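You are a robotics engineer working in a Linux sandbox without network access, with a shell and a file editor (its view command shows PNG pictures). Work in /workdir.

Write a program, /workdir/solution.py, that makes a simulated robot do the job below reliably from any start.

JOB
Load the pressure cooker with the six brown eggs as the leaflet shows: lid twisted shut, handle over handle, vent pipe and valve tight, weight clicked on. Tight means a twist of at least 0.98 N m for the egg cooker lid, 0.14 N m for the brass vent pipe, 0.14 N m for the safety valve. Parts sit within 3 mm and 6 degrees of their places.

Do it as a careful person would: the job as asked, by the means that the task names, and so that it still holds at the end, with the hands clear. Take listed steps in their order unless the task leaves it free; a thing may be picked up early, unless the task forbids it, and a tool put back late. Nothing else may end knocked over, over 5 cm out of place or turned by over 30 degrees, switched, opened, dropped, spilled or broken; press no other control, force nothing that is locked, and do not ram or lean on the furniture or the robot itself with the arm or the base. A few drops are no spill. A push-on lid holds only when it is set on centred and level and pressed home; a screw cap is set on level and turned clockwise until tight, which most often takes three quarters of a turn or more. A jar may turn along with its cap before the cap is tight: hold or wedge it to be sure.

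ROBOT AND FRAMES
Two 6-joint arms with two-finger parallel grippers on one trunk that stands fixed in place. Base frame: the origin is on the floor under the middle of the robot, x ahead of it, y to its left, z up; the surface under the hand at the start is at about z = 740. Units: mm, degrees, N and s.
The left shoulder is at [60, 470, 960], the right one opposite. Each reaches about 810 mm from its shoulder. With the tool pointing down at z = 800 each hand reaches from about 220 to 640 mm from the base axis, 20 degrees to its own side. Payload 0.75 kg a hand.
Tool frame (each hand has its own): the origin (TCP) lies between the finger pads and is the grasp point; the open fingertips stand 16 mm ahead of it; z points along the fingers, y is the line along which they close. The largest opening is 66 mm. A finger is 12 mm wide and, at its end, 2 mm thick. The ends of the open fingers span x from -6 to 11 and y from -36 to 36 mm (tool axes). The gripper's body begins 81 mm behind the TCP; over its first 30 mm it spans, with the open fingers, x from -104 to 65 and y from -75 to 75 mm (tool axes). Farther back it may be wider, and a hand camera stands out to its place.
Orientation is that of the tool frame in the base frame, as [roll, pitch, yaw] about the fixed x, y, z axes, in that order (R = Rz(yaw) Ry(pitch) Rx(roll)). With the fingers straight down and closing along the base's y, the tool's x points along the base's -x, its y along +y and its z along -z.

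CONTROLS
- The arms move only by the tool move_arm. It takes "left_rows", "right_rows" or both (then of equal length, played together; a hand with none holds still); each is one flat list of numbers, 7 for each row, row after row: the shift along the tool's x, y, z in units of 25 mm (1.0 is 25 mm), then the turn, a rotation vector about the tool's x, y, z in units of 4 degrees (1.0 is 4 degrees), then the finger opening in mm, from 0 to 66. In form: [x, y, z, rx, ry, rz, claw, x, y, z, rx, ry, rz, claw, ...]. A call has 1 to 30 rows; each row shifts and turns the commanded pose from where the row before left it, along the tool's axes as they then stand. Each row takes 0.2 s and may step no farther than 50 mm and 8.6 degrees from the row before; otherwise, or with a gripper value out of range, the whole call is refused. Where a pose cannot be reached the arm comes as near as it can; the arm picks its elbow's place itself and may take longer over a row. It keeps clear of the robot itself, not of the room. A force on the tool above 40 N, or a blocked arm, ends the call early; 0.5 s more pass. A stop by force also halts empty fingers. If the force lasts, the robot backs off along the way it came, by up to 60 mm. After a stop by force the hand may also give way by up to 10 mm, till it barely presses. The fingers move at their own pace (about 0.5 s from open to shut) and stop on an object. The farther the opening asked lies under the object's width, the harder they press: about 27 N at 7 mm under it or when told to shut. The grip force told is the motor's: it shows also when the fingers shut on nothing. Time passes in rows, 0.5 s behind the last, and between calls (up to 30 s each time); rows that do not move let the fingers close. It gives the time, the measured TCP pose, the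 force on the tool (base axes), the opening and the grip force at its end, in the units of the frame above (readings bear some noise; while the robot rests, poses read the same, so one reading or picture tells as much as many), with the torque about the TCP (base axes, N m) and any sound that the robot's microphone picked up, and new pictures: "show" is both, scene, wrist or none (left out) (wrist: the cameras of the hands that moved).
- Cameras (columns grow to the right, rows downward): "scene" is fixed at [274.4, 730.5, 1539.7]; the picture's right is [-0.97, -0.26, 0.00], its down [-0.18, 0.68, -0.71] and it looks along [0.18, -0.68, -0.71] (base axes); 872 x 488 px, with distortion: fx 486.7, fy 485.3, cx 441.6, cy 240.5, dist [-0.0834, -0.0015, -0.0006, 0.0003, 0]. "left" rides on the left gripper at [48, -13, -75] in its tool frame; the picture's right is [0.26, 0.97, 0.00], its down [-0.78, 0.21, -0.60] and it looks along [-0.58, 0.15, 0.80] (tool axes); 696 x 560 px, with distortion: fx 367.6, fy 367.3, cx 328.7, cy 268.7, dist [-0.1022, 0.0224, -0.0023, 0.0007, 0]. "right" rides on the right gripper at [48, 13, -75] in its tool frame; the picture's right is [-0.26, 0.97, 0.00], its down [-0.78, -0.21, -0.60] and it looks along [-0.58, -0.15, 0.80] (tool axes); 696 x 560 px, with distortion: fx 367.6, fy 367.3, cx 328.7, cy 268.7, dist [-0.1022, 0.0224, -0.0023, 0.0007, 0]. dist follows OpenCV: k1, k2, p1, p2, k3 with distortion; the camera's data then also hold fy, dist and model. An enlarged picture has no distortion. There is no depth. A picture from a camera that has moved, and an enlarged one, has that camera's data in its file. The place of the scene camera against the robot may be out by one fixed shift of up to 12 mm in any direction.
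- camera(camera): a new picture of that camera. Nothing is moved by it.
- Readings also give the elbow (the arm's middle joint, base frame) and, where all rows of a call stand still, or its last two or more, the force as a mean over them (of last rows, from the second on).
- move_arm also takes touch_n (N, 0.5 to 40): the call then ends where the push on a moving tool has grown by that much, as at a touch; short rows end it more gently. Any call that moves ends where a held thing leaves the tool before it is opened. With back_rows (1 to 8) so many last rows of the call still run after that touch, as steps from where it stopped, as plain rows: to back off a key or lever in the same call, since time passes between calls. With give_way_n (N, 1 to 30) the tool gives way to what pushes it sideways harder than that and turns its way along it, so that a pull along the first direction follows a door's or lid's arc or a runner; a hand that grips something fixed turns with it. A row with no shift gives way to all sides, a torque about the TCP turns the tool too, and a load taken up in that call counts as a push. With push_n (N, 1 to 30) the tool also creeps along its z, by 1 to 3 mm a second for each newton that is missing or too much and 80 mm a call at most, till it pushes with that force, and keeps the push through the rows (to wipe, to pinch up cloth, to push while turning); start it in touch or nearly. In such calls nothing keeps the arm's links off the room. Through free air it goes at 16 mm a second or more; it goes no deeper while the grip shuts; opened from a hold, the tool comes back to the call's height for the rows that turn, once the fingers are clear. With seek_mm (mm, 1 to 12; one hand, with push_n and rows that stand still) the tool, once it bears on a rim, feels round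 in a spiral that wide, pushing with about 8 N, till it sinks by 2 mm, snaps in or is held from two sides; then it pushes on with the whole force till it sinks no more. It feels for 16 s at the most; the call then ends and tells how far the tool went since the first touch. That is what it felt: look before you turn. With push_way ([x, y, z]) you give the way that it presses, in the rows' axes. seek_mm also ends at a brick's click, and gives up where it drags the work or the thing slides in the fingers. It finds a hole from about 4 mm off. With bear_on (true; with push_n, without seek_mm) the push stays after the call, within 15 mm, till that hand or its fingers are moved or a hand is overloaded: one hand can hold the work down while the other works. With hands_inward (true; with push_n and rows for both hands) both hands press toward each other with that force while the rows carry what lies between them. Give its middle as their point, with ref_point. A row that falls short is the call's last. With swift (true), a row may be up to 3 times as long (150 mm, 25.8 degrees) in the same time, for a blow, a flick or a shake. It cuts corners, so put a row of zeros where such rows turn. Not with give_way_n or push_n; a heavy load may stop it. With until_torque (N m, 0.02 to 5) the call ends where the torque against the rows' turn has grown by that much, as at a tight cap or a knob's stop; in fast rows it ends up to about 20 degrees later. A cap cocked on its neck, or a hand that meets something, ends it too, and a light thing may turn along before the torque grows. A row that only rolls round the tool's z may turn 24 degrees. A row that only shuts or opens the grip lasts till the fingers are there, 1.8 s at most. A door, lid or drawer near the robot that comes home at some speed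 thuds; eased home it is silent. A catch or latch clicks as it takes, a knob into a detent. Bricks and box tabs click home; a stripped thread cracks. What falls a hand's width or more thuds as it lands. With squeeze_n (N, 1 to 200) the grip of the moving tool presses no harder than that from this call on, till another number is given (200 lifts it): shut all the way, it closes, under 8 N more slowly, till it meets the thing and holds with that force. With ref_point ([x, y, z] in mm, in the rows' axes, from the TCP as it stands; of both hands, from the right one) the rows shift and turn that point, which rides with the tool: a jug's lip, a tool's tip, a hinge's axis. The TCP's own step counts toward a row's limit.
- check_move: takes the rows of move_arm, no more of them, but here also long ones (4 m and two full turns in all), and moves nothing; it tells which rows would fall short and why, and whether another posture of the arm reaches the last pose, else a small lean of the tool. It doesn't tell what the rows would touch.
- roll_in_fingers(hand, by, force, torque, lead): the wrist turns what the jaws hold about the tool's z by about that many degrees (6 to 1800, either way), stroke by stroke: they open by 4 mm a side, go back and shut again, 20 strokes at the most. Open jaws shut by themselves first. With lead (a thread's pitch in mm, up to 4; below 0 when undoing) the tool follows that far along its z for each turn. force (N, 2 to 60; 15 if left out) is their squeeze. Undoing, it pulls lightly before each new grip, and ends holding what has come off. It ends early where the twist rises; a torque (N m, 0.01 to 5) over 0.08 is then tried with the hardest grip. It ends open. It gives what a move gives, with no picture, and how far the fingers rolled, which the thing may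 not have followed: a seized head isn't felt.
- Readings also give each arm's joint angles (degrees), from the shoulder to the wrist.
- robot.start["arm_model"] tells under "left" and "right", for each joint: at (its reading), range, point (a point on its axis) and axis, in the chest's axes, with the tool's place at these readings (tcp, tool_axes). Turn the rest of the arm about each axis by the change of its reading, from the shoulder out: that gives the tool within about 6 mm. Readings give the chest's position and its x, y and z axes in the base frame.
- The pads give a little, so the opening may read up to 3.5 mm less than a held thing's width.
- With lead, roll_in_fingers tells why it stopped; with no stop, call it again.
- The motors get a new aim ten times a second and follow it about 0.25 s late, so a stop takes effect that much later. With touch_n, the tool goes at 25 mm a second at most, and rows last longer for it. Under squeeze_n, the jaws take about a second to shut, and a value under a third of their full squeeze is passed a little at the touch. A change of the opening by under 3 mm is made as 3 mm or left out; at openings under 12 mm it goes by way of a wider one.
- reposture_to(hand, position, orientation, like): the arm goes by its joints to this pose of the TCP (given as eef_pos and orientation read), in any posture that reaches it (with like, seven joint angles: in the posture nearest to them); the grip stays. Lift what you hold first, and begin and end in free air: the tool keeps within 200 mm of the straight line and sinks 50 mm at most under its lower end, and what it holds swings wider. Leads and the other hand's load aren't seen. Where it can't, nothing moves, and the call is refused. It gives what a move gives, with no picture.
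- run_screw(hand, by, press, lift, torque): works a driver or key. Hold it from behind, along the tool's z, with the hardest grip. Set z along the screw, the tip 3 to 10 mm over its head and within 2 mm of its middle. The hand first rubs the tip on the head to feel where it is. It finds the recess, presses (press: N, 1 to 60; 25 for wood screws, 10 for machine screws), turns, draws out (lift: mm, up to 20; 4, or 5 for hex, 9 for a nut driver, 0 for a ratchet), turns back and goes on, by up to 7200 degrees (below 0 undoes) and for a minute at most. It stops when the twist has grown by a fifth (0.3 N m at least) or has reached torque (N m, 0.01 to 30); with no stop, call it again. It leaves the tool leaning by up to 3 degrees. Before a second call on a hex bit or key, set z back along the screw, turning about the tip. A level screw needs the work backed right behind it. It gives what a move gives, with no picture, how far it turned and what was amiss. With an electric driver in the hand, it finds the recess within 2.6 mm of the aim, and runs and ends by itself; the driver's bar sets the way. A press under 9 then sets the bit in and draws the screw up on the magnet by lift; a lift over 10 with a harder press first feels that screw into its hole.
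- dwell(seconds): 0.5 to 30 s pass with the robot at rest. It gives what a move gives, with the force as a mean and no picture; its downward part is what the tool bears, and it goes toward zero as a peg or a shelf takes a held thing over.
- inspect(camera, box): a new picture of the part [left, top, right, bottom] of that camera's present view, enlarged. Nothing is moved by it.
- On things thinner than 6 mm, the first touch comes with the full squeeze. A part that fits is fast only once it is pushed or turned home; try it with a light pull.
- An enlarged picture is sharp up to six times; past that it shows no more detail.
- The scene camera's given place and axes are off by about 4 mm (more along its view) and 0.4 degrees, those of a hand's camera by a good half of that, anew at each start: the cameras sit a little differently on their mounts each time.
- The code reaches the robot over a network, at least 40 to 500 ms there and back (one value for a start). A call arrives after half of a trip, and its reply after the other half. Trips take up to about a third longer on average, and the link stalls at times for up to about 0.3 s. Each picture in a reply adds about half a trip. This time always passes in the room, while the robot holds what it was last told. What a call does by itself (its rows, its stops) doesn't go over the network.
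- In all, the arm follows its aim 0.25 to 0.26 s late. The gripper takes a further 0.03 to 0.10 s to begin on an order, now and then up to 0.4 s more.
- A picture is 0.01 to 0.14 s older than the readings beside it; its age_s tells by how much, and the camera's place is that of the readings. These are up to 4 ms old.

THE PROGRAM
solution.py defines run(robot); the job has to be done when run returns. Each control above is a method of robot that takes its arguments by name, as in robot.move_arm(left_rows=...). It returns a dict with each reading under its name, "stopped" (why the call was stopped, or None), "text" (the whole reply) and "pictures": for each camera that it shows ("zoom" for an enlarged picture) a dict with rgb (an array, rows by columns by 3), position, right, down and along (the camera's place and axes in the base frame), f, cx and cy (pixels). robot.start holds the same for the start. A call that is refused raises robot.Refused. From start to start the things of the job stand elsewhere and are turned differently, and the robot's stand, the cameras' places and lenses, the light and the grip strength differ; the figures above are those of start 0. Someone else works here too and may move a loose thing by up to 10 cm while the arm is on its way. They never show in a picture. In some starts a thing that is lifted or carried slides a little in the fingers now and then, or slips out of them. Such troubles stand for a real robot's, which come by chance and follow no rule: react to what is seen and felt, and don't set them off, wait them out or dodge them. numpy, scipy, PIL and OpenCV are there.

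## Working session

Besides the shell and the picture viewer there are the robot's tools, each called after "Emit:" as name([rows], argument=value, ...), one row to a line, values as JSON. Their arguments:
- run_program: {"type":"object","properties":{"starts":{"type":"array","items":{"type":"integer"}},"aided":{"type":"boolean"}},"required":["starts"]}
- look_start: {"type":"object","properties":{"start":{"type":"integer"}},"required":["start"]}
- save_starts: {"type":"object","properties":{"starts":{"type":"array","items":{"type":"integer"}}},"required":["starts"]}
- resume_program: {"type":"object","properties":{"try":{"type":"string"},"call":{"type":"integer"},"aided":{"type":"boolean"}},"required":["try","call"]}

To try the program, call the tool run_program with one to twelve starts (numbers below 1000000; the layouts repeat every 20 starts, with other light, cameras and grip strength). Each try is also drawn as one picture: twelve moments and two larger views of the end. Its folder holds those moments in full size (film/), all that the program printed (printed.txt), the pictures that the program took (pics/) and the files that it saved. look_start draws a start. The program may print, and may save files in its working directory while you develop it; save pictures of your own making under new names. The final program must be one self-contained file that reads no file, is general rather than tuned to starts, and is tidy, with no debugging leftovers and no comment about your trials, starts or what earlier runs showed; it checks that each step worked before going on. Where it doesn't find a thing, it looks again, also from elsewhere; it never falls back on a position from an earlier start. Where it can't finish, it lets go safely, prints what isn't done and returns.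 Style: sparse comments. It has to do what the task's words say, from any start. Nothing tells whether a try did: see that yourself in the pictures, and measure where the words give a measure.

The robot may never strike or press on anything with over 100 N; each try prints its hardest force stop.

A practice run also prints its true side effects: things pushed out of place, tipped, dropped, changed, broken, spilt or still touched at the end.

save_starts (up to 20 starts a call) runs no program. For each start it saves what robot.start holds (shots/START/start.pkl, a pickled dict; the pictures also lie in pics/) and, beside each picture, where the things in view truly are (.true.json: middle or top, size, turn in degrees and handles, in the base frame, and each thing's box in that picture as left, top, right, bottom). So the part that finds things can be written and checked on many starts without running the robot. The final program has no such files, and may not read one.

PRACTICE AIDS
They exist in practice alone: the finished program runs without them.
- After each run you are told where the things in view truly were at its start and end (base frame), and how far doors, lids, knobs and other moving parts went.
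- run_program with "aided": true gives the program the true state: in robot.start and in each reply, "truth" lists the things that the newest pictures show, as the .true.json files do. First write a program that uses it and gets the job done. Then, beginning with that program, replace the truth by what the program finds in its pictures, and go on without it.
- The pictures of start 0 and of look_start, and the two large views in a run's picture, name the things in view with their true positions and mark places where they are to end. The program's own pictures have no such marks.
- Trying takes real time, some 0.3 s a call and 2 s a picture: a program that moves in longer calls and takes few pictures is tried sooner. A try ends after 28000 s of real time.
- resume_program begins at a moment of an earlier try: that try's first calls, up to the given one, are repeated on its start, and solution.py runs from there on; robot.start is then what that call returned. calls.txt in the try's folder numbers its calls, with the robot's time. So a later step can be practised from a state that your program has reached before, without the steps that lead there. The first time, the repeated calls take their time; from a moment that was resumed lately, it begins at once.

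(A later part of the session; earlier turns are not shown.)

```bash
cd /workdir; cd runs/036_start31; awk '/checkpoint 10/,/checkpoint 11/' log.txt | cut -c1-260 | head -120
```

```text
== checkpoint 10 call 446
   [447] l n1 at [447.5 184.3 931.8] lag [-0.2  0.2 -0.2 -0.1 -0.3 -0.2] F [-0.4  0.1 -4.6] M [-0.07, -0.05, -0.01] gap 66.0
   [448] l n22 at [377.2 367.2 933.3] lag [-0.3  0.4 -1.9  0.4  0.4  0.1] F [ 5.1 -1.7 -1.5] M [-0.09, -0.08, -0.1] gap 66.0
   [449] l n3 at [375.5 367.7 867.5] lag [ 1.3 -0.3  0.8  0.3 -0.1 -0.2] F [ 0.8 -0.4  1.7] M [0.06, 0.07, 0.02] gap 66.0
  look 79 [450] left at [375.5 367.7 867.5]
     safety valve 0.88/2/52 [376.2 301.9 763.8] 59.8; vent pipe 0.70/1/73 [376.6 367.  764. ]
   [451] l n3 at [377.2 366.3 827.5] lag [ 0.1  1.   0.9  0.2 -0.4 -0. ] F [ 1.2 -0.2  3.3] M [0.01, 0.09, 0.07] gap 38.1
  look 80 [452] left at [377.2 366.3 827.5]
     safety valve 0.82/1/50 [376.2 301.9 763.7] 59.7; vent pipe 0.71/1/70 [376.7 366.9 764. ]
   [453] l n2 at [377.6 366.2 820.4] lag [-0.2  1.1  0.2 -0.3 -0.2  0.3] F [1.  0.5 2.7] M [-0.01, 0.1, -0.04] gap 38.1 supp -0.3
   [454] l n2 at [377.3 365.3 812.9] lag [-0.   2.   0.2  0.2 -0.1  0.5] F [ 0.9 -0.9  3.1] M [0.04, 0.05, 0.05] gap 38.1 supp 0.0
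   [455] l n2 at [377.1 366.6 805.5] lag [0.2 0.7 0.2 0.1 0.1 0.3] F [ 0.9 -1.3  2.8] M [-0.05, 0.1, -0.02] gap 38.1 supp -0.2
   [456] l n2 at [377.4 366.7 798.4] lag [-0.1  0.5 -0.1  0.1  0.2  0.3] F [ 1.2 -1.1  2.9] M [-0.01, 0.1, -0.02] gap 38.1 supp -0.1
   [457] l n2 at [376.4 367.6 789.9] lag [ 0.9 -0.3  1.  -0.  -0.4 -0.1] F [-0.8 -0.9  2.5] M [0.01, 0.06, -0.1] gap 38.1 supp -0.4
   [458] l n2 at [378.2 367.2 784.2] lag [-0.9  0.  -0.7 -0.   0.3  0. ] F [0.8 0.  2.4] M [-0.02, 0.1, -0.02] gap 38.1 supp -0.5
   [459] l fingers 0 {'squeeze_n': 200} gap 22.8 force 28.6 at [377.  367.5 783.7]
   [460] l fingers 0 {} gap 22.8 force 29.0 at [377.  367.5 783.7]
   NOTE gripped: vent pipe est [376.7 366.9 764. ] yaw 1.5 tilt 0.1 [-0.  0.] | true [379. 371. 764.] yaw 0 tilt 1 z [756.0, 798.0] 
   [462] l n5 at [379.5 367.7 824.3] lag [-2.4 -0.2 -0.6 -0.1  0.2 -0.4] F [-0.5 -0.8 -4.9] M [-0.06, -0.11, 0.03] gap 22.8
  look 81 [463] left at [379.5 367.7 824.3]
     vent pipe 0.80/0/68 [ 0.4 -0.1 20.2] t0.9; safety valve 0.82/1/39 [376.1 302.  763.7] 59.6; stand 0.81/0/79 [376.6 366.7 763.9]
   NOTE lifted: vent pipe est [379.3 367.4 804.5] yaw 2.0 tilt 0.8 [-0.6  0.6] | true [382. 371. 805.] yaw 0 tilt 1 z [797.0, 840.0] 
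   [465] l n10 at [379.4 370.2 939.6] lag [ 0.5 -2.5  0.4 -0.3  0.1 -0.3] F [ 0.  -0.4 -4.3] M [-0.07, -0.08, 0.01] gap 22.8
   [466] l n16 at [425.8  70.9 956.2] lag [-2.7 -2.6  1.5 -0.6  0.3 -0.9] F [-10.   10.5  -2.5] M [-0.07, -0.05, -0.11] gap 22.8
  look 82 [467] left at [425.8  70.9 956.2]
     vent pipe 0.74/0/68 [ 0.5 -0.1 20.2] t0.9; lid 0.74/1/124 [421.9  68.  842.1] 260.5; weight 0.59/0/26 [375.3 237.2 752. ]; safety valve 0.63/0/70 [376.1 302.1 763.7] 59.6
   [468] l n5 at [423.   68.8 927.2] lag [-0.9 -0.4  2.9 -0.5  0.  -0.1] F [ 11.2 -11.2   0.9] M [0.08, 0.01, 0.07] gap 22.8
  look 83 [469] left at [423.   68.8 927.2]
     vent pipe 0.69/0/68 [ 0.5 -0.1 20.2] t0.9; lid 0.70/1/120 [421.9  67.9 842.2] 260.6; safety valve 0.71/0/71 [376.1 302.1 763.7] 59.6
   NOTE over: vent pipe est [422.8  68.7 906.9] yaw 73.6 tilt 0.5 [-0.  -0.5] | true [429.  72. 906.] yaw 0 tilt 1 z [898.0, 941.0] 
   NOTE over: lid est [421.9  67.9 842.2] yaw 260.5 tilt 0.1 [0.1 0. ] | true [429.2  70.8 842. ] yaw 261 tilt 0 z [842.0, 896.0] 
   [472] l n2 at [422.1  67.7 923.3] lag [-0.1  0.7 -1.2 -0.2 -0.2 -0. ] F [  9.4 -10.    1. ] M [0.12, 0.02, 0.07] gap 22.8 supp -1.0
   [473] l n2 at [421.3  68.2 916.8] lag [ 0.7  0.2  0.3  0.  -0.   0.2] F [ 11.2 -10.6   0. ] M [0.06, 0.05, 0.11] gap 22.8 supp -1.5
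   [474] l n2 at [420.9  68.1 909.9] lag [1.  0.3 2.2 0.2 0.  0.2] F [ 4.3 -4.2  1. ] M [0.02, 0.1, 0.03] gap 22.8 supp -0.1
   [475] l n1 at [422.   68.4 912. ] lag [ 0.   0.  -0.9 -0.3 -0.1  0.2] F [-9.8  9.2 -1.2] M [-0.11, -0.05, -0.09] gap 22.8
   [476] l n1 at [421.7  68.7 907.1] lag [ 0.3 -0.3  2.4 -0.4 -0.1 -0.3] F [ 10.5 -11.5   0.8] M [0.02, 0.04, -0.1] gap 22.8 supp -0.3
   [477] l n1 at [421.3  68.6 906.9] lag [ 0.6 -0.2 -0.   0.2 -0.1 -0. ] F [  9.4 -11.4  -0.9] M [0.02, 0.01, 0.12] gap 22.8 supp -2.0
   [478] l n1 at [421.5  68.2 906.4] lag [ 0.4  0.2 -2.1  0.3  0.1 -0. ] F [-5.3  5.5  1.9] M [-0.01, 0.1, 0.05] gap 22.8 supp 0.8
   [479] l n2 at [422.   68.3 904.4] lag [-0.   0.1 -2.7  0.2  0.1 -0. ] F [ 2.  -2.5  8.5] M [0.17, 0.21, 0.06] gap 22.8 supp 7.4
   NOTE in [ 0.1 -0.2  4.3]: vent pipe est [422.   67.7 884.2] yaw 73.5 tilt 0.2 [-0.1  0.2] | true [429.  71. 884.] yaw 0 tilt 0 z [876.0, 918.0] 
   [481] roll 300 (12,) {'until_torque': 0.2} ok True turned 299.8 q5 -155.2 lag5 -0.51 M [0.15, -0.13, 0.09] F [-4.1  3.1  5.1] gap 22.4 grip 29.3 at [421.3  67.8 903. ] t 549.6
  look 84 [482] left at [421.3  67.8 903. ]
     vent pipe 0.67/1/67 [ 0.7 -0.1 20. ] t0.7; lid 0.67/1/150 [421.7  67.3 842.2] 260.8
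   NOTE started [0.1 0.6 3. ]: vent pipe est [421.9  67.9 882.9] yaw 133.7 tilt 0.4 [ 0.1 -0.4] | true [429.  71. 883.] yaw 0 tilt 0 z [875.0, 917.0] 
   [485] l fingers 36 {} gap 35.7 force 0.1 at [421.9  67.5 903.1]
   [486] roll -300 () {} ok True turned -299.4 q5 144.0 lag5 0.80 M [-0.05, -0.07, -0.06] F [-1.6  1.5 -0.3] gap 35.7 grip 0.0 at [421.6  66.8 903.7] t 556.1
  look 85 [487] left at [421.6  66.8 903.7]
     lid 0.73/0/140 [421.5  67.2 842.2] 260.5; safety valve 0.68/1/74 [376.1 302.1 763.6] 59.6; vent pipe 0.75/1/87 [421.6  67.6 882.7]
   [488] l n1 at [422.8  68.7 899.4] lag [-1.4 -0.7  0.6  0.   0.1 -0.3] F [ 10.4 -10.6  -0.6] M [0.02, 0.1, 0.02] gap 35.7
   [489] l n1 at [421.8  69.9 900.2] lag [-0.3 -1.8 -0.2 -0.2 -0.   0.1] F [ 5.7 -6.5 -1.3] M [-0.02, -0.09, 0.08] gap 35.7
   [490] l n1 at [423.8  65.9 906.6] lag [-2.4  2.1 -6.6  0.6  0.7  0.1] F [-0.7  0.9  1.3] M [0.0, 0.06, -0.05] gap 35.7
   [491] l n2 at [421.3  68.5 898.8] lag [ 0.1 -0.4  1.2 -0.1 -0.   0. ] F [-2.   2.7  1.4] M [-0.09, -0.07, -0.07] gap 35.7
   [493] l fingers 0 {'squeeze_n': 200} gap 22.4 force 29.4 at [421.6  68.6 898.8]
   [494] l fingers 0 {} gap 22.4 force 28.6 at [421.6  68.6 898.8]
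   [497] roll 300 (3.5,) {'until_torque': 0.2} ok True turned 300.1 q5 -155.9 lag5 0.16 M [-0.13, -0.19, 0.08] F [-4.1  5.2  0.3] gap 22.4 grip 28.5 at [420.8  68.5 898.3] t 581.9
   NOTE turn False: vent pipe est [421.6  67.6 882.7] yaw 251.1 tilt 0.0 [-0.  0.] | true [428.  72. 882.] yaw 0 tilt 0 z [874.0, 916.0] 
   [500] l fingers 36 {} gap 35.7 force 0.1 at [421.3  67.9 898.2]
   [501] roll -300 () {} ok True turned -299.2 q5 143.2 lag5 0.94 M [0.0, 0.02, -0.06] F [ 0.7 -0.7  0. ] gap 35.7 grip 0.1 at [420.9  68.1 899.8] t 587.2
  look 86 [502] left at [420.9  68.1 899.8]
     lid 0.81/0/138 [421.   67.8 842.3] 260.4; safety valve 0.60/1/75 [376.1 302.  763.6] 59.6; vent pipe 0.78/1/90 [420.9  68.3 882. ]
   [504] l fingers 0 {'squeeze_n': 200} gap 22.4 force 28.5 at [421.   67.9 900.1]
   [505] l fingers 0 {} gap 22.4 force 28.8 at [421.   67.9 900.1]
   [508] roll 300 (3.5,) {'until_torque': 0.2} ok True turned 299.9 q5 -156.7 lag5 -0.12 M [0.1, 0.03, 0.06] F [ 5.7 -4.9 -0.2] gap 22.4 grip 29.3 at [421.5  68.2 899.3] t 609.6
   NOTE turn False: vent pipe est [420.9  68.3 882. ] yaw 251.7 tilt 0.0 [0. 0.] | true [428.  72. 881.] yaw 0 tilt 0 z [873.0, 915.0] 
   [511] l fingers 36 {} gap 35.7 force 0.0 at [422.   67.7 899.3]
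   [512] roll -300 () {} ok True turned -299.5 q5 142.4 lag5 0.93 M [-0.04, 0.0, -0.05] F [ 5.7 -5.5  0.4] gap 35.7 grip 0.1 at [423.   67.5 900. ] t 615.0
  look 87 [513] left at [423.   67.5 900. ]
     lid 0.83/0/144 [420.9  67.7 842.3] 260.5; safety valve 0.60/0/74 [376.2 302.  763.6] 59.6; vent pipe 0.73/1/88 [421.1  68.3 881.3]
   [514] l n1 at [420.8  68.8 900.6] lag [ 0.3  0.  -0.5 -0.  -0.1  0.1] F [ 8.3 -9.9 -0.2] M [-0.04, -0.1, 0.08] gap 35.7
   [516] l fingers 0 {'squeeze_n': 200} gap 22.4 force 29.2 at [421.   68.4 900.6]
   [517] l fingers 0 {} gap 22.4 force 29.2 at [421.   68.4 900.6]
   [520] move_arm {'until_torque': 0.2} | stopped in row 14 (left hand): the held thing left the tool; the commanded pose is now the measured one | stopped in row 14 (left hand): the held thing left the tool; the commanded pose is now the measured one
   [520] roll 300 (3.5,) {'until_torque': 0.2} ok False turned 254.8 q5 -112.8 lag5 0.00 M [-0.05, -0.07, -0.09] F [-0.1  0.4 -0.5] gap 0.0 grip 23.0 at [430.   75.7 901.8] t 639.9
   [521] roll -1 () {} ok True turned -1.3 q5 -111.6 lag5 -0.28 M [-0.07, -0.06, -0.08] F [-4.4  4.1 -1.9] gap 0.0 grip 22.7 at [429.6  76.1 901.8] t 640.7
   [522] roll 8 (1,) {'until_torque': 0.2} ok True turned 7.5 q5 -119.1 lag5 -0.79 M [0.08, 0.04, 0.09] F [ 4.7 -5.7  0.8] gap 0.0 grip 22.5 at [430.5  75.8 901.5] t 643.2
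   NOTE turn False: vent pipe est [421.1  68.3 881.3] yaw 248.9 tilt 0.0 [ 0. -0.] | true [423.  71. 880.] yaw 0 tilt 0 z [872.0, 914.0] 
   [524] l fingers 36 {} gap 36.0 force 0.0 at [429.9  77.4 901.6]
   [525] roll -240 () {} ok True turned -239.5 q5 120.1 lag5 -0.02 M [0.04, 0.0, -0.09] F [-5.9  3.   0.4] gap 35.7 grip 0.1 at [421.4  68.4 901.9] t 647.2
  look 88 [526] left at [421.4  68.4 901.9]
     NO lid 0.05/0/136 [420.9  68.  842.4] 260.8; safety valve 0.66/0/76 [376.1 302.  763.6] 59.6; NO vent pipe 0.00/0/88 [420.9  67.9 881.5]
Again: the vent pipe is not between the fingers
   [528] r fingers 66 {} gap 66.0 force 0.0 at [ 254.2 -399.4 1063. ]
   [529] l fingers 51.4 {} gap 51.0 force 0.0 at [421.4  68.5 902. ]
   [530] l n8 at [422.   69.1 960.9] lag [-0.6 -0.6  1.1  0.1  0.4 -0.9] F [-1.8  1.9 -4.8] M [-0.03, -0.09, 0.08] gap 51.3
   [531] l n2 at [422.1  69.8 981.7] lag [-0.1 -0.7 -1.7 -0.2  0.1 -0. ] F [-9.8 11.4 -4. ] M [-0.04, -0.1, 0.08] gap 65.6
   [532] l n13 at [ 259.8  402.2 1062.8] lag [-0.  -2.3 -2.9  1.   1.1  0.6] F [ 4.  -1.6  1.8] M [0.04, -0.1, 0.04] gap 65.6
   [533] l n12 at [415.6  62.  984.6] lag [ 5.8  5.8  1.6 -0.8  0.2  0. ] F [-7.2 10.2 -3.6] M [-0.02, 0.06, -0.01] gap 65.6
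  look 89 [534] left at [415.6  62.  984.6]
   [535] inspect {'camera': 'left', 'box': [100, 22, 583, 411]} | None | 1.33 times; it has an f, cx and cy of its own
     NO lid 0.01/0/149 [420.9  68.5 842.4] 260.3; NO vent pipe 0.00/0/73 [420.9  68.2 881.6]
  look 90 [535] zoom {'camera': 'left', 'box': [100, 22, 583, 411]}
     S:vent pipe 0.82/0/68 [462.6  58.8 879. ] axis [0.01, 0.0, 1.0] merits [0.84, 0.77, 0.71, 0.61, 0.58]
Again: there is no way to take the vent pipe
   [537] r fingers 66 {} gap 66.0 force 0.1 at [ 254.1 -399.4 1063.4]
   [539] l fingers 66 {} gap 65.6 force 0.1 at [415.2  61.8 985.3]
   [540] l n2 at [415.5  61.6 999.6] lag [-0.3  0.3  0.4  0.1  0.1 -0.1] F [-10.2  11.9  -4.6] M [-0.06, -0.08, -0.04] gap 65.6
   [541] l n12 at [ 259.1  401.  1057.9] lag [ 0.8 -1.   2.   0.6 -0.1  0.3] F [ 3.6 -2.   3.1] M [0.02, -0.08, 0.09] gap 65.6
Again: there is no way to take the vent pipe
   [543] r fingers 66 {} gap 66.0 force 0.1 at [ 254.1 -399.3 1063.5]
   [545] l fingers 66 {} gap 65.6 force 0.0 at [ 257.8  401.7 1058.4]
Again: there is no way to take the vent pipe
   [547] r fingers 66 {} gap 66.0 force 0.0 at [ 254.1 -399.3 1063.6]
   [549] l fingers 66 {} gap 65.6 force 0.0 at [ 257.8  401.8 1058.5]
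Again: there is no way to take the vent pipe
   [551] r fingers 66 {} gap 66.0 force 0.1 at [ 254.2 -399.2 1063.6]
   [553] l fingers 66 {} gap 65.6 force 0.1 at [ 257.8  401.8 1058.3]
Again: there is no way to take the vent pipe
   [555] r fingers 66 {} gap 66.0 force 0.2 at [ 254.6 -399.2 1063.7]
   [557] l fingers 66 {} gap 65.6 force 0.0 at [ 257.7  401.9 1058.1]
Again: there is no way to take the vent pipe
Stopped: too many attempts. Not done: screwing the vent pipe in, screwing the safety valve in, clicking the weight on
   [559] r fingers 66 {} gap 66.0 force 0.1 at [ 254.7 -399.1 1063.8]
   [561] l fingers 66 {} gap 65.6 force 0.2 at [ 257.6  401.9 1058. ]
calls 561 looks 90 cpu 39 wall 1341
```

```bash
cd /workdir/runs/036_start36; cat log.txt | cut -c1-240 | head -150
```

```text
   [1] l n11 at [ 254.5  405.8 1061.7] lag [ 5.5 -5.8 -1.7  0.5  1.1  0. ] F [ 2.9 -2.3  2.6] M [0.03, -0.09, 0.09] gap 66.0
   [2] r n5 at [ 328.5 -292.  1062.1] lag [ 1.5  2.  -2.1  0.6  1.2 -0.1] F [6.4 3.8 2.6] M [0.11, -0.02, 0.07] gap 66.0
  look 1 [3] right at [ 328.5 -292.  1062.1]
     fingers 0.94/3/91; S:rack 0.95/2/155 [ 564.7 -283.9  752. ] 27.3; S:egg 0.94/0/90 [ 428.4 -273.3  785. ]; S:egg 0.89/0/90 [ 425.1 -338.1  785. ]; S:egg 0.94/0/90 [ 363.2 -335.7  785. ]; S:egg 0.94/0/91 [ 360.  -400.6  785. ]; S:egg 0.9
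   [4] r n6 at [ 373.2 -149.4 1045.8] lag [-3.2 -0.6  4.2  0.8 -0.4  0.3] F [-5.3 -5.1 -3.1] M [-0.09, 0.05, -0.06] gap 66.0
  look 2 [5] right at [ 373.2 -149.4 1045.8]
     rack 0.94/2/150 [ 562.4 -279.9  752. ] 29.3; egg 0.93/0/91; egg 0.87/0/47; S:pot 0.83/1/246 [539.3 -25.3 752. ] 219.6
   [6] r n7 at [ 449.9 -253.1 1019.5] lag [-0.   3.1  0.4 -0.3  0.2  0.2] F [-0.1  0.9  2.9] M [-0.1, 0.02, -0.05] gap 66.0
  look 3 [7] right at [ 449.9 -253.1 1019.5]
     pot 0.74/7/250 [539.9 -24.1 752. ] 220.0; rack 0.96/2/147 [ 563.6 -277.4  752.1] 29.7
   [8] r n25 at [ 440.7 -228.3 1022.3] lag [-0.5 -1.7 -2.2 -0.2 -0.1 -0.2] F [-8.  -5.1 -2.9] M [0.02, -0.05, 0.06] gap 66.0
  look 4 [9] right at [ 440.7 -228.3 1022.3]
     rack 0.96/0/136 [ 563.5 -277.7  752.1] 29.7; egg 0.94/0/90; egg 0.92/0/90; egg 0.80/0/90; egg 0.68/0/90; egg 0.86/0/90; egg 0.85/0/90
   [10] r n12 at [ 256.4 -398.8 1060.9] lag [ 3.7 -1.3 -1.2 -0.3  1.  -0.1] F [3.7 2.4 3. ] M [0.06, -0.02, -0.06] gap 66.0
   [11] l n5 at [ 329.3  286.  1054.4] lag [ 0.7  4.   5.6 -0.6 -0.3 -0.2] F [-4.5  4.  -4.4] M [-0.11, -0.04, -0.08] gap 66.0
  look 5 [12] left at [ 329.3  286.  1054.4]
     fingers 0.88/4/90; S:NO lid 0.55/0/139 [571.9 258.6 752. ] 212.1; S:NO lid 0.49/1/138 [572.3 251.6 752. ] 212.5; S:safety valve 0.71/0/70 [395.4 296.6 764. ] 54.7; S:weight 0.82/0/71 [390.9 227.6 752. ]; S:vent pipe 0.69/0/72 [393.7 35
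   [13] l n7 at [ 368.8  147.8 1050.7] lag [ 1.2  2.2 -0.8 -0.2  0.  -0.1] F [-5.   6.9 -2.9] M [0.02, 0.14, 0.08] gap 66.0
  look 6 [14] left at [ 368.8  147.8 1050.7]
     pot 0.52/4/153 [552.6 -38.2 752. ] 218.3; weight 0.74/12/41 [388.8 226.4 752. ]; S:lid 0.77/7/166 [556.8 258.2 752. ] 215.0
   [15] l n7 at [ 450.7  249.8 1017.4] lag [-0.9  0.3  2.7  0.2 -0.6  0. ] F [-1.8  0.4  1.7] M [0.13, 0.04, 0.03] gap 66.0
  look 7 [16] left at [ 450.7  249.8 1017.4]
     lid 0.63/15/169 [550.5 263.5 752.1] 215.4; NO pot 0.43/8/216 [545.8 -28.9 752. ] 218.9
   [17] l n25 at [ 441.3  229.  1019.5] lag [-1.3  1.3  0.8  0.1 -0.   0.4] F [-8.5  5.4 -2.2] M [0.03, -0.11, -0.02] gap 66.0
  look 8 [18] left at [ 441.3  229.  1019.5]
     lid 0.95/16/156 [546.6 265.8 752.2] 215.6; weight 0.84/1/70 [374.5 233.7 751.9]; safety valve 0.86/2/71 [373.7 299.2 763.9] 57.3; vent pipe 0.66/0/67 [372.5 363.8 764. ]
   [19] l n12 at [ 258.4  404.1 1062.6] lag [ 1.1 -3.7 -2.6  0.4  0.9 -0.2] F [ 4.  -2.4  2.6] M [-0.07, -0.06, 0.02] gap 66.0
== checkpoint 01 call 19
   [20] r n11 at [ 407.6 -141.4  906.9] lag [-3.5  3.8  6.   0.9 -0.5  0.2] F [-5.9 -5.6  0.2] M [0.02, -0.05, -0.08] gap 66.0
  look 9 [21] right at [ 407.6 -141.4  906.9]
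     pot 0.85/3/338 [541.3 -25.9 751.8] 219.3; rack 0.91/1/93 [ 562.5 -280.4  752. ] 29.1; egg 0.78/0/66
   [22] r n3 at [ 404.2 -140.8  874.5] lag [-0.5  2.1 -1.6  0.1 -0.2  0.4] F [0.9 0.7 2.3] M [-0.02, 0.1, 0.05] gap 44.9
  look 10 [23] right at [ 404.2 -140.8  874.5]
     pot 0.84/2/324 [541.6 -25.7 751.8] 219.3; rack 0.67/1/64 [ 562.3 -280.4  751.9] 29.1; egg 0.73/0/45
   [24] r n3 at [ 403.6 -139.2  866.4] lag [0.  0.6 0.4 0.  0.  0.3] F [ 0.9 -0.2  2.7] M [-0.04, 0.11, -0.06] gap 44.9 supp -0.8
   [25] r n2 at [ 403.8 -138.8  858.9] lag [-0.2  0.3 -0.  -0.2  0.3 -0.1] F [0.7 1.1 2.7] M [-0.05, 0.12, -0.1] gap 44.9 supp -0.5
   [26] r n2 at [ 403.2 -139.2  849.9] lag [ 0.4  0.7  1.3  0.1 -0.1 -0.2] F [-0.3  0.   3.1] M [-0.03, 0.07, 0.02] gap 44.9 supp -0.1
   [27] r n2 at [ 403.8 -139.   842.9] lag [-0.2  0.5  0.5  0.1 -0.  -0.2] F [0.5 0.1 3.2] M [0.01, 0.08, 0.01] gap 44.9 supp 0.0
   [28] r n2 at [ 404.6 -137.8  836.5] lag [-1.  -0.7 -0.8  0.1  0.1 -0.2] F [0.8 0.2 1.6] M [-0.05, 0.07, 0.07] gap 44.9 supp -1.6
   [29] r n3 at [ 403.3 -137.7  827. ] lag [ 0.3 -0.9  0.9  0.  -0.4 -0. ] F [-0.9  0.4  2.3] M [-0.1, 0.04, 0.13] gap 44.9 supp -0.8
   [30] r fingers 0 {'squeeze_n': 200} gap 29.7 force 28.8 at [ 403.1 -137.6  826.1]
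   [31] r fingers 0 {} gap 29.7 force 29.1 at [ 403.1 -137.6  826.1]
   [32] r n2 at [ 410.5 -145.9  826. ] lag [ 6.3 -7.  -0.  -0.1  0.  -1.1] F [1.8 6.5 3.3] M [-0.11, 0.2, 0.08] gap 29.7 supp 0.2
   [33] r n2 at [ 417.1 -154.2  826.4] lag [ 6.1 -5.7 -0.3  0.  -0.1 -1.6] F [-7.9 -4.1  0.1] M [0.18, 0.0, 0.34] gap 30.0 supp -3.0
   [34] r n14 at [ 326.4 -250.9  824.6] lag [-1.2 -0.1  1.3 -0.2  0.2 -0.1] F [ 5.3  6.4 -5.1] M [0.14, -0.02, -0.08] gap 30.0 supp -8.2
   [36] r fingers 56 {} gap 55.8 force 0.1 at [ 326.5 -251.1  824.6]
   [37] r n6 at [ 327.3 -250.7  913.5] lag [-0.8 -0.4  1.  -0.2  0.3  0.3] F [ 0.7 -0.1 -3.3] M [0.09, -0.03, 0.06] gap 55.8
   [38] r n4 at [ 331.8 -246.1 1017.1] lag [ 1.2  0.2  2.9 -0.2  0.  -0.2] F [-0.1  0.5 -4. ] M [0.07, -0.03, -0.07] gap 55.8
  look 11 [39] right at [ 331.8 -246.1 1017.1]
     pot 0.77/0/242 [ 449.7 -120.8  752. ] 226.1; rack 0.95/0/104 [ 562.6 -280.6  751.9] 29.1; egg 0.94/0/90; egg 0.89/0/91; egg 0.89/0/58; egg 0.92/0/90; egg 0.91/0/90
   NOTE slid: pot est [ 450.  -120.3  752. ] yaw 226.2 tilt 0.1 [-0.1 -0. ] | true [ 454.1 -115.5  752. ] yaw 227 tilt 0 z [752.0, 852.0] 
   [41] r n9 at [ 565.8 -281.2  925.3] lag [ 0.   1.7 -2.7 -0.  -0.4 -0. ] F [-11.2  -4.3  -1.8] M [0.04, -0.05, 0.05] gap 65.7
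  look 12 [42] right at [ 565.8 -281.2  925.3]
     pot 0.75/1/79 [ 450.4 -119.9  752. ] 226.3; rack 0.95/1/204 [ 563.4 -280.4  751.9] 29.2
   [43] r n3 at [ 567.1 -280.5  882.6] lag [-0.9  1.2  0.3 -0.1 -0.4  0.2] F [2.2 0.3 2. ] M [0.0, 0.03, 0.04] gap 37.0
  look 13 [44] right at [ 567.1 -280.5  882.6]
     pot 0.80/7/49 [ 451.1 -119.3  752. ] 226.2; rack 0.97/13/219 [ 564.3 -280.   752. ] 29.2
   [45] r n2 at [ 566.4 -278.9  873.7] lag [ 0.7 -0.1  0.2  0.  -0.1  0.2] F [ 0.6 -0.6  2.9] M [0.04, 0.08, -0.08] gap 37.0 supp -0.1
   [46] r n2 at [ 566.8 -278.7  865.3] lag [ 0.3 -0.3  1.4  0.   0.2 -0.4] F [0.9 0.4 2.6] M [0.04, 0.09, -0.07] gap 37.0 supp -0.2
   [47] r n2 at [ 567.5 -278.   859.6] lag [-0.4 -0.9 -0.1 -0.2  0.2 -0.2] F [ 1.6 -0.7  2.4] M [-0.11, 0.03, 0.1] gap 37.0 supp -0.4
   [48] r n2 at [ 567.1 -279.   852. ] lag [-0.1 -0.   0.3  0.2  0.   0.2] F [-1.3 -0.7  2.6] M [0.01, 0.09, 0.05] gap 37.0 supp -0.2
   [49] r n2 at [ 567.2 -278.1  846.8] lag [-0.2 -0.8 -1.6 -0.1  0.1  0.2] F [-0.2 -0.1  2.2] M [-0.09, 0.07, -0.02] gap 37.0 supp -0.4
   [50] r n3 at [ 566.4 -278.7  838.6] lag [ 0.7 -0.3 -0.6 -0.1  0.1  0. ] F [0.3 0.9 2.3] M [-0.07, 0.06, -0.06] gap 37.0 supp -0.2
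   [51] r fingers 0 {'squeeze_n': 200} gap 21.1 force 28.7 at [ 565.3 -279.4  836.7]
   [52] r fingers 0 {} gap 21.1 force 28.9 at [ 565.3 -279.4  836.7]
   NOTE gripped: rack est [ 564.3 -280.   752. ] yaw 29.2 tilt 0.1 [-0.1 -0.1] | true [ 570. -275.  752.] yaw 270 tilt 0 z [752.0, 842.0] 
   [54] r n13 at [ 565.8 -280.3  953.5] lag [-0.3  0.9  3.4 -0.1 -0.4 -0.3] F [-3.4 -0.6 -4.9] M [0.07, -0.09, 0.01] gap 21.1
  look 14 [55] right at [ 565.8 -280.3  953.5]
     rack 0.89/1/191 [ 0.8 -0.1 86.4] 51.4 t0.7; pot 0.70/1/47 [ 451.  -119.3  751.9] 226.3
   NOTE lifted: rack est [ 563.9 -280.4  867.3] yaw 29.6 tilt 0.3 [ 0.2 -0.3] | true [ 570. -276.  868.] yaw 270 tilt 0 z [868.0, 959.0] 
   [57] l n13 at [ 373.8  157.5 1018.8] lag [ 2.   3.7  1.3 -0.3  0.1 -0. ] F [-5.4  6.1 -2.9] M [0.03, -0.11, 0.07] gap 66.0
  look 15 [58] left at [ 373.8  157.5 1018.8]
     NO rack 0.22/4/103 [ 0.8 -0.1 86.2] 51.5; lid 0.64/3/112 [545.1 266.3 752.2] 215.7; NO pot 0.24/3/218 [ 451.1 -119.3  751.9] 226.1; S:NO pot 0.54/2/210 [ 452.3 -124.1  752.1] 223.7; S:NO pot 0.47/1/209 [ 459.9 -129.7  752. ] 227.7; S:N
   [59] l n5 at [ 354.5   20.2 1006.9] lag [ 2.5  2.3  3.  -0.6  0.3  0.4] F [-5.9 12.9 -4.4] M [-0.05, 0.03, -0.1] gap 66.0
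  look 16 [60] left at [ 354.5   20.2 1006.9]
     NO rack 0.18/3/134 [ 0.6 -0.1 86.3] 51.6 t0.7; lid 0.62/12/63 [543.2 268.3 752.3] 215.6; pot 0.63/7/231 [ 450.4 -118.2  752.1] 226.2
   [61] r n11 at [ 450.2 -114.2  968.1] lag [ 2.3 -3.9  5.5  0.3 -0.3 -0.4] F [-9.4 -8.4 -4.1] M [0.08, -0.01, 0.08] gap 21.1
  look 17 [62] right at [ 450.2 -114.2  968.1]
     rack 0.86/0/191 [ 0.8 -0.1 86.5] 51.5 t0.8; egg 0.88/0/50; egg 0.80/0/55; egg 0.60/0/34
  look 18 [63] left at [ 357.    21.7 1008. ]
     rack 0.88/4/231 [ 1.3 -0.  77. ] 50.6 t2.0; lid 0.70/3/63 [544.1 267.5 752.2] 215.4; pot 0.61/7/152 [ 450.5 -118.5  752.2] 226.2
   [64] r n3 at [ 454.7 -122.   958.3] lag [-0.9  1.7  2.6  0.7 -0.3  0.3] F [11.3 10.3 -0.6] M [-0.1, -0.02, 0.07] gap 21.1 supp -1.7
   [65] r n2 at [ 453.7 -120.4  953.8] lag [ 0.1  0.1 -0.8 -0.  -0.  -0.1] F [11.   9.1  0. ] M [-0.13, -0.02, -0.06] gap 21.1 supp -1.1
   [66] r n3 at [ 453.  -121.1  939.5] lag [ 0.8  0.8  5.6  0.1 -0.2  0. ] F [ 8.1  6.6 -0.8] M [-0.04, 0.08, -0.07] gap 21.1 supp -1.3
   [67] r n1 at [ 453.1 -121.2  934.7] lag [ 0.7  0.9  2.5 -0.  -0.1  0.1] F [3.1 3.  0.3] M [-0.02, 0.05, -0.03] gap 21.1 supp -0.2
   [68] r n2 at [ 453.6 -120.8  932.8] lag [ 0.1  0.5 -3.5 -0.1 -0.   0.1] F [-2.  -1.1 -0.7] M [0.0, 0.09, -0.07] gap 21.1 supp -0.7
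   [69] r n3 at [ 455.9 -119.1  922.8] lag [-2.1 -1.2 -1.5 -0.3  0.2  0.1] F [0.  0.6 1.7] M [-0.02, 0.09, -0.09] gap 21.1 supp 1.7
   [70] r n3 at [ 453.4 -119.5  915.7] lag [ 0.5 -0.8 -2.1  0.4 -0.2 -0.3] F [0.7 1.4 3.4] M [-0.02, 0.09, -0.08] gap 21.1 supp 3.4
  look 19 [71] right at [ 453.4 -119.5  915.7]
     NO rack 0.36/14/194 [-0.2 -2.1 78.1] 51.4 t1.8; pot 0.92/1/139 [ 450.5 -118.5  752.2] 226.2; egg 0.84/1/39
  look 20 [72] right at [ 453.4 -119.6  916.1]
     NO rack 0.42/14/196 [ 0.1 -2.  78.3] 51.6 t2.1; pot 0.92/1/139 [ 450.5 -118.5  752.2] 226.2; egg 0.82/0/39
Again: the rack does not sit well in the hand
   [73] r n2 at [ 453.5 -119.7  932.3] lag [-0.1  0.   0.3  0.1  0.  -0.2] F [ 0.3  0.6 -4.9] M [0.07, -0.03, 0.0] gap 21.1
   [74] r n13 at [ 564.2 -273.6  935.6] lag [ 3.8 -7.8 -3.3 -0.6 -0.2 -0.5] F [-14.3  -2.1  -3.3] M [0.22, -0.01, -0.12] gap 21.1
   [75] r n4 at [ 572.8 -284.1  890.2] lag [-5.   2.8 -5.3 -0.1  1.2 -0.1] F [0.9 1.3 4.8] M [-0.09, 0.13, 0.07] gap 20.8
  look 21 [76] right at [ 572.8 -284.1  890.2]
     NO rack 0.07/0/190 [ 1.4  0.3 78.2] 50.4 t1.7; NO pot 0.03/0/32 [ 450.4 -118.5  752.2] 226.2
   [77] r n6 at [ 575.1 -287.7  863.4] lag [-7.4  6.4 -5.6 -0.1  1.6  0.6] F [8.8 1.3 5.6] M [-0.3, 0.14, 0.23] gap 18.8
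  look 22 [78] right at [ 575.1 -287.7  863.4]
     NO rack 0.05/0/188 [ 1.4  0.4 77.9] 50.4 t2.0
   NOTE over home: rack est [ 573.7 -286.2  785.3] yaw 28.6 tilt 1.6 [-1.6 -0.1] | true [ 554. -295.  722.] yaw 280 tilt 71 z [722.0, 984.0] 
   [80] r n4 at [ 574.8 -288.2  859. ] lag [-7.1  6.9 -2.6 -0.1  1.7  0.8] F [15.8  3.   5.5] M [-0.19, 0.19, 0.27] gap 18.5 supp 1.4
   [81] r n4 at [ 572.  -288.7  848.4] lag [-4.3  7.4  1.4  0.1  0.6  0.8] F [10.9 -0.6  3.1] M [-0.06, -0.22, 0.03] gap 18.2 supp -1.0
   [82] r n3 at [ 572.1 -288.6  848. ] lag [-4.4  7.3 -5.   0.1  0.6  0.8] F [11.9 -1.3  8.6] M [-0.33, 0.47, 0.18] gap 18.2 supp 4.5
   NOTE home [ 5.1 -7.3 17.9]: rack est [ 569.4 -287.3  769.9] yaw 28.4 tilt 0.6 [-0.6  0.1] | true [ 552. -295.  721.] yaw 288 tilt 85 z [721.0, 974.0] 
   [85] r fingers 36 {} gap 36.0 force 0.5 at [ 564.6 -283.4  849.8]
   [86] r n8 at [ 559.3 -279.2  919. ] lag [ 5.3 -4.3 -9.2 -0.3 -0.3  0.3] F [ 1.4 -0.2 -3.4] M [0.0, -0.06, 0.04] gap 36.0
   [87] r n4 at [ 559.7 -274.5  972.2] lag [-0.3 -4.8  7.9  0.2 -0.9  0. ] F [-14.   -5.2  -2.1] M [0.04, -0.08, 0.08] gap 66.0
   [88] r n11 at [ 250.1 -401.2 1056.2] lag [ 9.9  1.2  3.7 -0.2 -0.1 -0.5] F [2.8 1.7 2.7] M [0.06, -0.06, 0.03] gap 66.0
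   [90] l fingers 66 {} gap 66.0 force 0.1 at [ 357.7   20.1 1008.5]
   [91] l n13 at [ 257.4  397.1 1060. ] lag [1.8 2.4 0.5 1.  0.3 0.2] F [ 2.4 -2.3  1.3] M [0.0, -0.12, 0.07] gap 66.0
   [92] r n10 at [ 523.3 -303.8 1003.3] lag [-0.9 -0.3  6.8  0.3 -0.6 -0.4] F [-10.1  -4.   -2.4] M [0.08, -0.03, -0.04] gap 66.0
  look 23 [93] right at [ 523.3 -303.8 1003.3]
     NO pot 0.08/1/77 [ 450.3 -118.6  752.2] 226.2; NO rack 0.17/4/211 [ 574.7 -282.7  752. ] 26.1 t1.0
   [94] r n12 at [ 571.2 -337.5 1011.1] lag [-2.1  0.3 -1.2 -0.3  0.1  0.4] F [-13.8  -3.   -4.9] M [-0.04, -0.05, -0.04] gap 66.0
  look 24 [95] right at [ 571.2 -337.5 1011.1]
     NO pot 0.09/1/123 [ 450.6 -118.5  752.2] 226.3; NO rack 0.22/8/192 [ 563.2 -294.8  751.6] 26.1; NO egg 0.41/1/90; NO egg 0.29/8/56; NO egg 0.16/0/44; egg 0.78/1/90
   [96] r n24 at [ 535.9 -247.6 1009.3] lag [ 1.3 -1.2  0.9  0.4 -0.2 -0.4] F [-13.1  -6.6  -3.6] M [0.06, -0.09, 0.06] gap 66.0
  look 25 [97] right at [ 535.9 -247.6 1009.3]
     NO rack 0.22/5/208 [ 563.7 -292.8  751.1] 26.7; egg 0.68/1/90; NO egg 0.22/0/90; NO egg 0.32/0/90; egg 0.82/0/90; egg 0.84/0/44; egg 0.71/0/90
   [98] r n12 at [ 424.2 -337.6 1008.5] lag [ 3.6 -0.3  1.4 -0.2 -0.1  0.1] F [7.1 3.3 1.7] M [-0.03, 0.07, -0.03] gap 66.0
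  look 26 [99] right at [ 424.2 -337.6 1008.5]
     NO pot 0.00/1/99 [ 450.3 -118.5  752.2] 226.1; NO rack 0.22/1/189 [ 568.8 -287.9  752.6] 28.1 t1.3; egg 0.82/0/90; egg 0.53/0/90; NO egg 0.38/0/31; egg 0.72/0/23; egg 0.88/0/43; egg 0.90/0/90
   [100] r n24 at [ 576.6 -310.7 1008.4] lag [-0.5  0.1  1.5  0.1 -0.2  0. ] F [-14.3  -4.2  -5.4] M [-0.05, -0.04, -0.09] gap 66.0
  look 27 [101] right at [ 576.6 -310.7 1008.4]
     NO pot 0.12/0/181 [ 450.2 -118.6  752.2] 226.1; NO rack 0.19/4/176 [ 575.  -283.6  752.2] 24.4 t0.8; NO egg 0.18/1/91; NO egg 0.13/0/54; NO egg 0.16/0/57; egg 0.78/0/90
   [103] r n47 at [ 562.4 -264.9 1009.8] lag [-2.7  0.2  0.2 -0.1  0.3 -0.1] F [-7.1 -4.  -2.7] M [-0.02, -0.07, 0.04] gap 66.0
  look 28 [104] right at [ 562.4 -264.9 1009.8]
     NO pot 0.04/0/131 [ 450.3 -118.6  752.2] 226.2; NO rack 0.14/4/180 [ 564.1 -290.4  752.6] 32.0; NO egg 0.18/0/73; NO egg 0.07/0/90; NO egg 0.28/0/91; egg 0.74/0/90; egg 0.50/0/90
   [105] r n24 at [ 561.  -290.8 1006.2] lag [ 0.8  0.8  3.8  0.1 -0.6 -0.1] F [14.8  6.5  2.8] M [0.01, 0.09, -0.07] gap 66.0
  look 29 [106] right at [ 561.  -290.8 1006.2]
     NO pot 0.07/0/79 [ 450.3 -118.6  752.2] 226.1; NO rack 0.16/0/172 [ 569.3 -287.6  751.9] 28.6 t0.6
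   [107] r n8 at [ 326.1 -291.  1060.7] lag [ 3.9  1.  -0.8 -0.3  1.   0. ] F [6.3 2.3 2.4] M [0.07, -0.05, 0.03] gap 66.0
  look 30 [108] right at [ 326.1 -291.  1060.7]
     NO pot 0.06/1/205 [ 450.2 -118.7  752.3] 226.2; NO rack 0.24/11/149 [ 579.3 -287.5  753.3] 34.7 t0.7; egg 0.90/0/90; NO egg 0.31/0/90; NO egg 0.35/0/90; egg 0.92/1/90; egg 0.92/0/90; egg 0.78/0/90
   [109] r n6 at [ 369.6 -150.5 1046.7] lag [ 0.3  0.5  3.4  0.8 -0.2 -0.1] F [-5.3 -5.7 -3.2] M [0.11, 0.01, -0.07] gap 66.0
  look 31 [110] right at [ 369.6 -150.5 1046.7]
     lid 0.70/3/24 [545.  267.  752.1] 215.2; NO pot 0.09/0/256 [ 449.8 -118.2  752.2] 226.2; NO rack 0.15/0/121 [ 569.7 -287.7  751.7] 29.0; egg 0.92/1/90; NO egg 0.42/1/59
   [111] r n7 at [ 448.4 -253.1 1019. ] lag [ 1.5  3.2  1.  -0.3 -0.8  0.4] F [-3.7 -1.4  0.1] M [-0.11, 0.05, -0.07] gap 66.0
  look 32 [112] right at [ 448.4 -253.1 1019. ]
     lid 0.73/3/96 [545.  266.9 752.1] 215.2; NO pot 0.06/0/257 [ 449.6 -118.2  752.2] 226.2; NO rack 0.10/0/147 [ 569.5 -286.9  751.2] 28.4
   [113] r n25 at [ 443.  -229.8 1020.7] lag [-2.7 -0.2 -0.7 -0.3  0.1 -0.2] F [-7.3 -4.4 -2.6] M [-0.01, -0.07, 0.05] gap 66.0
  look 33 [114] right at [ 443.  -229.8 1020.7]
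     NO pot 0.07/0/145 [ 449.5 -118.2  752.2] 226.2; NO rack 0.26/8/131 [ 574.7 -285.5  752.8] 37.4 t0.9; egg 0.83/0/90; NO egg 0.29/1/91; NO egg 0.26/0/78; egg 0.64/1/90; egg 0.77/2/90; egg 0.83/0/90
   [115] r n12 at [ 459.6 -278.6 1052.3] lag [ 0.3 -1.5 -2.3  0.1  0.5  0.1] F [-2.2  0.4 -3.6] M [0.11, -0.07, -0.08] gap 66.0
  look 34 [116] right at [ 459.6 -278.6 1052.3]
     NO pot 0.12/1/114 [ 449.4 -118.4  752.2] 226.3; NO rack 0.28/6/188 [ 574.9 -291.9  752.5] 23.9 t0.7; egg 0.83/0/64; NO egg 0.40/1/91; egg 0.76/1/28; egg 0.86/0/90
   [117] r n6 at [ 348.3 -395.4 1033.4] lag [ 1.7 -4.6 -3.6 -0.7  0.8 -0.2] F [4.9 3.2 1.2] M [-0.06, 0.06, -0.07] gap 66.0
  look 35 [118] right at [ 348.3 -395.4 1033.4]
```

```bash
cd /workdir/runs/036_start34; awk '/checkpoint 04/,/checkpoint 05/' log.txt | cut -c1-330
```

```text
== checkpoint 04 call 167
   [168] r n8 at [ 425.6 -396.6  889.7] lag [ 0.5 -1.  -3.  -0.3  0.3  0.2] F [ 7.   2.5 -1.9] M [-0.07, 0.05, -0.06] gap 65.9
   [169] r n1 at [ 424.8 -398.4  878. ] lag [ 1.2  0.8  1.8  0.1 -0.5 -0.3] F [-0.1  1.8  1.7] M [0.03, 0.0, -0.11] gap 65.9
  look 34 [170] right at [ 424.8 -398.4  878. ]
     pot 0.60/1/112 [ 441.8 -114.4  751.8] 221.4; egg 0.91/1/59; egg 0.92/0/90; egg 0.91/1/90; egg 0.93/0/90
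   [171] r n3 at [ 426.  -397.7  840.8] lag [-0.1 -0.  -1.1 -0.4  0.1 -0.2] F [0.2 0.8 2.9] M [0.01, 0.03, 0.04] gap 57.7
  look 35 [172] right at [ 426.  -397.7  840.8]
     pot 0.65/2/59 [ 442.7 -117.2  751.8] 222.0; egg 0.87/0/41; egg 0.93/0/90; egg 0.84/1/90; egg 0.94/0/90
   [173] r n2 at [ 426.2 -397.8  832.3] lag [-0.3 -0.1  1.   0.1  0.2 -0. ] F [ 1.5 -1.4  1.9] M [0.0, 0.1, 0.06] gap 57.7 supp -1.4
   [174] r n2 at [ 425.  -397.   823.9] lag [ 0.8 -0.8  1.6 -0.1 -0.2  0.2] F [1.2 0.8 2.7] M [-0.06, 0.04, -0.07] gap 57.7 supp -0.4
   [175] r n2 at [ 425.6 -396.5  817.4] lag [ 0.3 -1.3  0.5 -0.2 -0.2  0.1] F [-1.3 -0.1  3.6] M [0.0, 0.1, -0.11] gap 57.7 supp 0.5
   [176] r n2 at [ 426.6 -396.1  810.6] lag [-0.8 -1.7 -0.4 -0.2 -0.3 -0.1] F [-0.1  1.2  2.4] M [0.01, 0.07, -0.12] gap 57.7 supp -0.5
   [177] r n3 at [ 426.3 -397.4  803. ] lag [-0.4 -0.3 -0.5 -0.1 -0.2 -0.1] F [1.  1.2 2.7] M [-0.01, 0.11, 0.06] gap 57.7 supp -0.2
   [178] r n3 at [ 425.9 -398.   795.6] lag [-0.   0.2 -0.9 -0.1  0.2 -0.3] F [ 1.3 -0.5  2.9] M [0.01, 0.09, 0.05] gap 57.7 supp 0.0
   [179] r fingers 0 {'squeeze_n': 8} gap 42.1 force 5.0 at [ 425.6 -398.   794.3]
   [180] r fingers 0 {} gap 42.1 force 5.1 at [ 425.6 -398.   794.2]
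   NOTE gripped: egg est [ 428.8 -400.7  785.1] yaw 359.7 tilt 0.0 [ 0. -0.] | true [ 433. -400.  785.] yaw 0 tilt 1 z [757.0, 813.0] 
   [182] r n5 at [ 426.8 -398.8  837. ] lag [-1.2  0.7  2.2  0.3  0.2  0. ] F [-0.2  0.2 -5.3] M [0.07, -0.07, -0.05] gap 42.1
  look 36 [183] right at [ 426.8 -398.8  837. ]
     egg 0.91/1/68 [ 3.2 -0.1 10.1] t5.4; pot 0.73/1/42 [ 442.5 -117.1  751.7] 222.2; egg 0.94/0/90; egg 0.77/1/90
   NOTE lifted: egg est [ 429.9 -401.9  827.7] yaw 0.1 tilt 1.1 [-0.9  0.6] | true [ 435. -401.  829.] yaw 0 tilt 0 z [800.0, 857.0] 
   [185] r n6 at [ 425.8 -400.   907.5] lag [ 0.9  1.1 -1.1  0.2  0.1  0.1] F [ 0.3 -0.5 -5. ] M [-0.02, -0.11, -0.06] gap 42.1
   [186] r n14 at [ 493.  -105.8  903.5] lag [ 1.1  0.7  2.8  0.6 -0.   0.3] F [-9.8 -9.1 -0.7] M [0.01, -0.12, -0.08] gap 41.3
   [187] r n1 at [ 493.9 -104.9  898.5] lag [ 0.1 -0.   2.2  0.3 -0.3 -0.1] F [0.3 0.6 1.5] M [-0.13, 0.01, -0.1] gap 41.3
  look 37 [188] right at [ 493.9 -104.9  898.5]
     egg 0.91/5/72 [ 1.9 -0.2 21.1] t2.9; pot 0.92/8/264 [ 442.2 -115.6  751.7] 222.4; rack 0.94/6/158 [ 441.3 -115.1  755.7] 12.1; egg 0.79/1/28; egg 0.79/3/42
   [189] move_arm {} | stopped in row 4 (right hand): the held thing left the tool; the commanded pose is now the measured one | stopped in row 4 (right hand): the held thing left the tool; the commanded pose is now the measured one
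   [189] r n4 at [ 496.6 -104.8  867.7] lag [ 0.1 -0.   2.2  0.3 -0.3 -0.1] F [2.1 0.3 2.2] M [0.03, -0.01, 0.11] gap 31.2
Again: the egg slipped out
   [190] r fingers 47.2 {} gap 47.2 force 0.0 at [ 496.3 -105.1  867.7]
   [191] r n8 at [ 497.5 -105.2  927.9] lag [-1.2  0.3 -0.2 -0.   0.4 -0.2] F [ 0.4  0.4 -4.2] M [0.0, -0.07, -0.09] gap 47.2
   [192] r n4 at [ 497.  -105.   987.3] lag [ 0.4 -0.1 -7.4 -0.5  0.4 -0. ] F [-11.9  -9.1  -3.9] M [0.0, -0.07, -0.12] gap 65.9
   [194] r n32 at [ 257.5 -400.7 1063.1] lag [ 2.3  1.6 -3.  -0.8  0.7  0.1] F [4.8 2.  2.6] M [-0.03, -0.07, 0.07] gap 65.9
   [196] l fingers 66 {} gap 65.9 force 0.0 at [ 257.6  403.8 1061.2]
   [197] r n11 at [ 461.4 -132.6 1003.2] lag [ 0.8 -3.1  6.8  0.6  0.1  0.5] F [-10.3  -8.2  -4.5] M [0.06, -0.03, -0.08] gap 65.9
  look 38 [198] right at [ 461.4 -132.6 1003.2]
   [199] inspect {'camera': 'right', 'box': [172, 0, 523, 282]} | None | 1.85 times; it has an f, cx and cy of its own
     pot 0.89/2/154 [ 442.1 -115.3  751.6] 222.2; rack 0.80/1/127 [ 441.2 -114.9  755.7] 12.0; egg 0.89/0/47; egg 0.94/1/90
  look 39 [199] zoom {'camera': 'right', 'box': [172, 0, 523, 282]}
     S:egg 0.94/0/90 [ 496.9 -102.4  786.9] t11.9 axis [0.18, 0.11, -0.98] merits [0.93, 0.93, 0.92, 0.91, 0.91]
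   NOTE found: egg est [ 496.9 -102.4  786.9] yaw 228.1 tilt 11.9 [10.2  6.1] | true [ 499. -100.  791.] yaw 0 tilt 10 z [759.0, 824.0] 
Stopped: the fallen egg cannot be taken. Not done: egg 3 into the rack, egg 4 into the rack, egg 5 into the rack, egg 6 into the rack, the lid onto the pot, twisting the lid shut, screwing the vent pipe in, screwing the safety valve in, clicking the weight on
   [202] r fingers 66 {} gap 65.9 force 0.0 at [ 462.5 -132.3 1003.8]
   [203] r n11 at [ 256.9 -400.4 1062.4] lag [ 2.8  0.9 -2.5 -0.5  0.2 -0.4] F [3.5 2.7 2.8] M [-0.02, -0.09, -0.08] gap 65.9
   [205] l fingers 66 {} gap 65.9 force 0.0 at [ 258.2  403.7 1061.8]
calls 205 looks 39 cpu 20 wall 320
```

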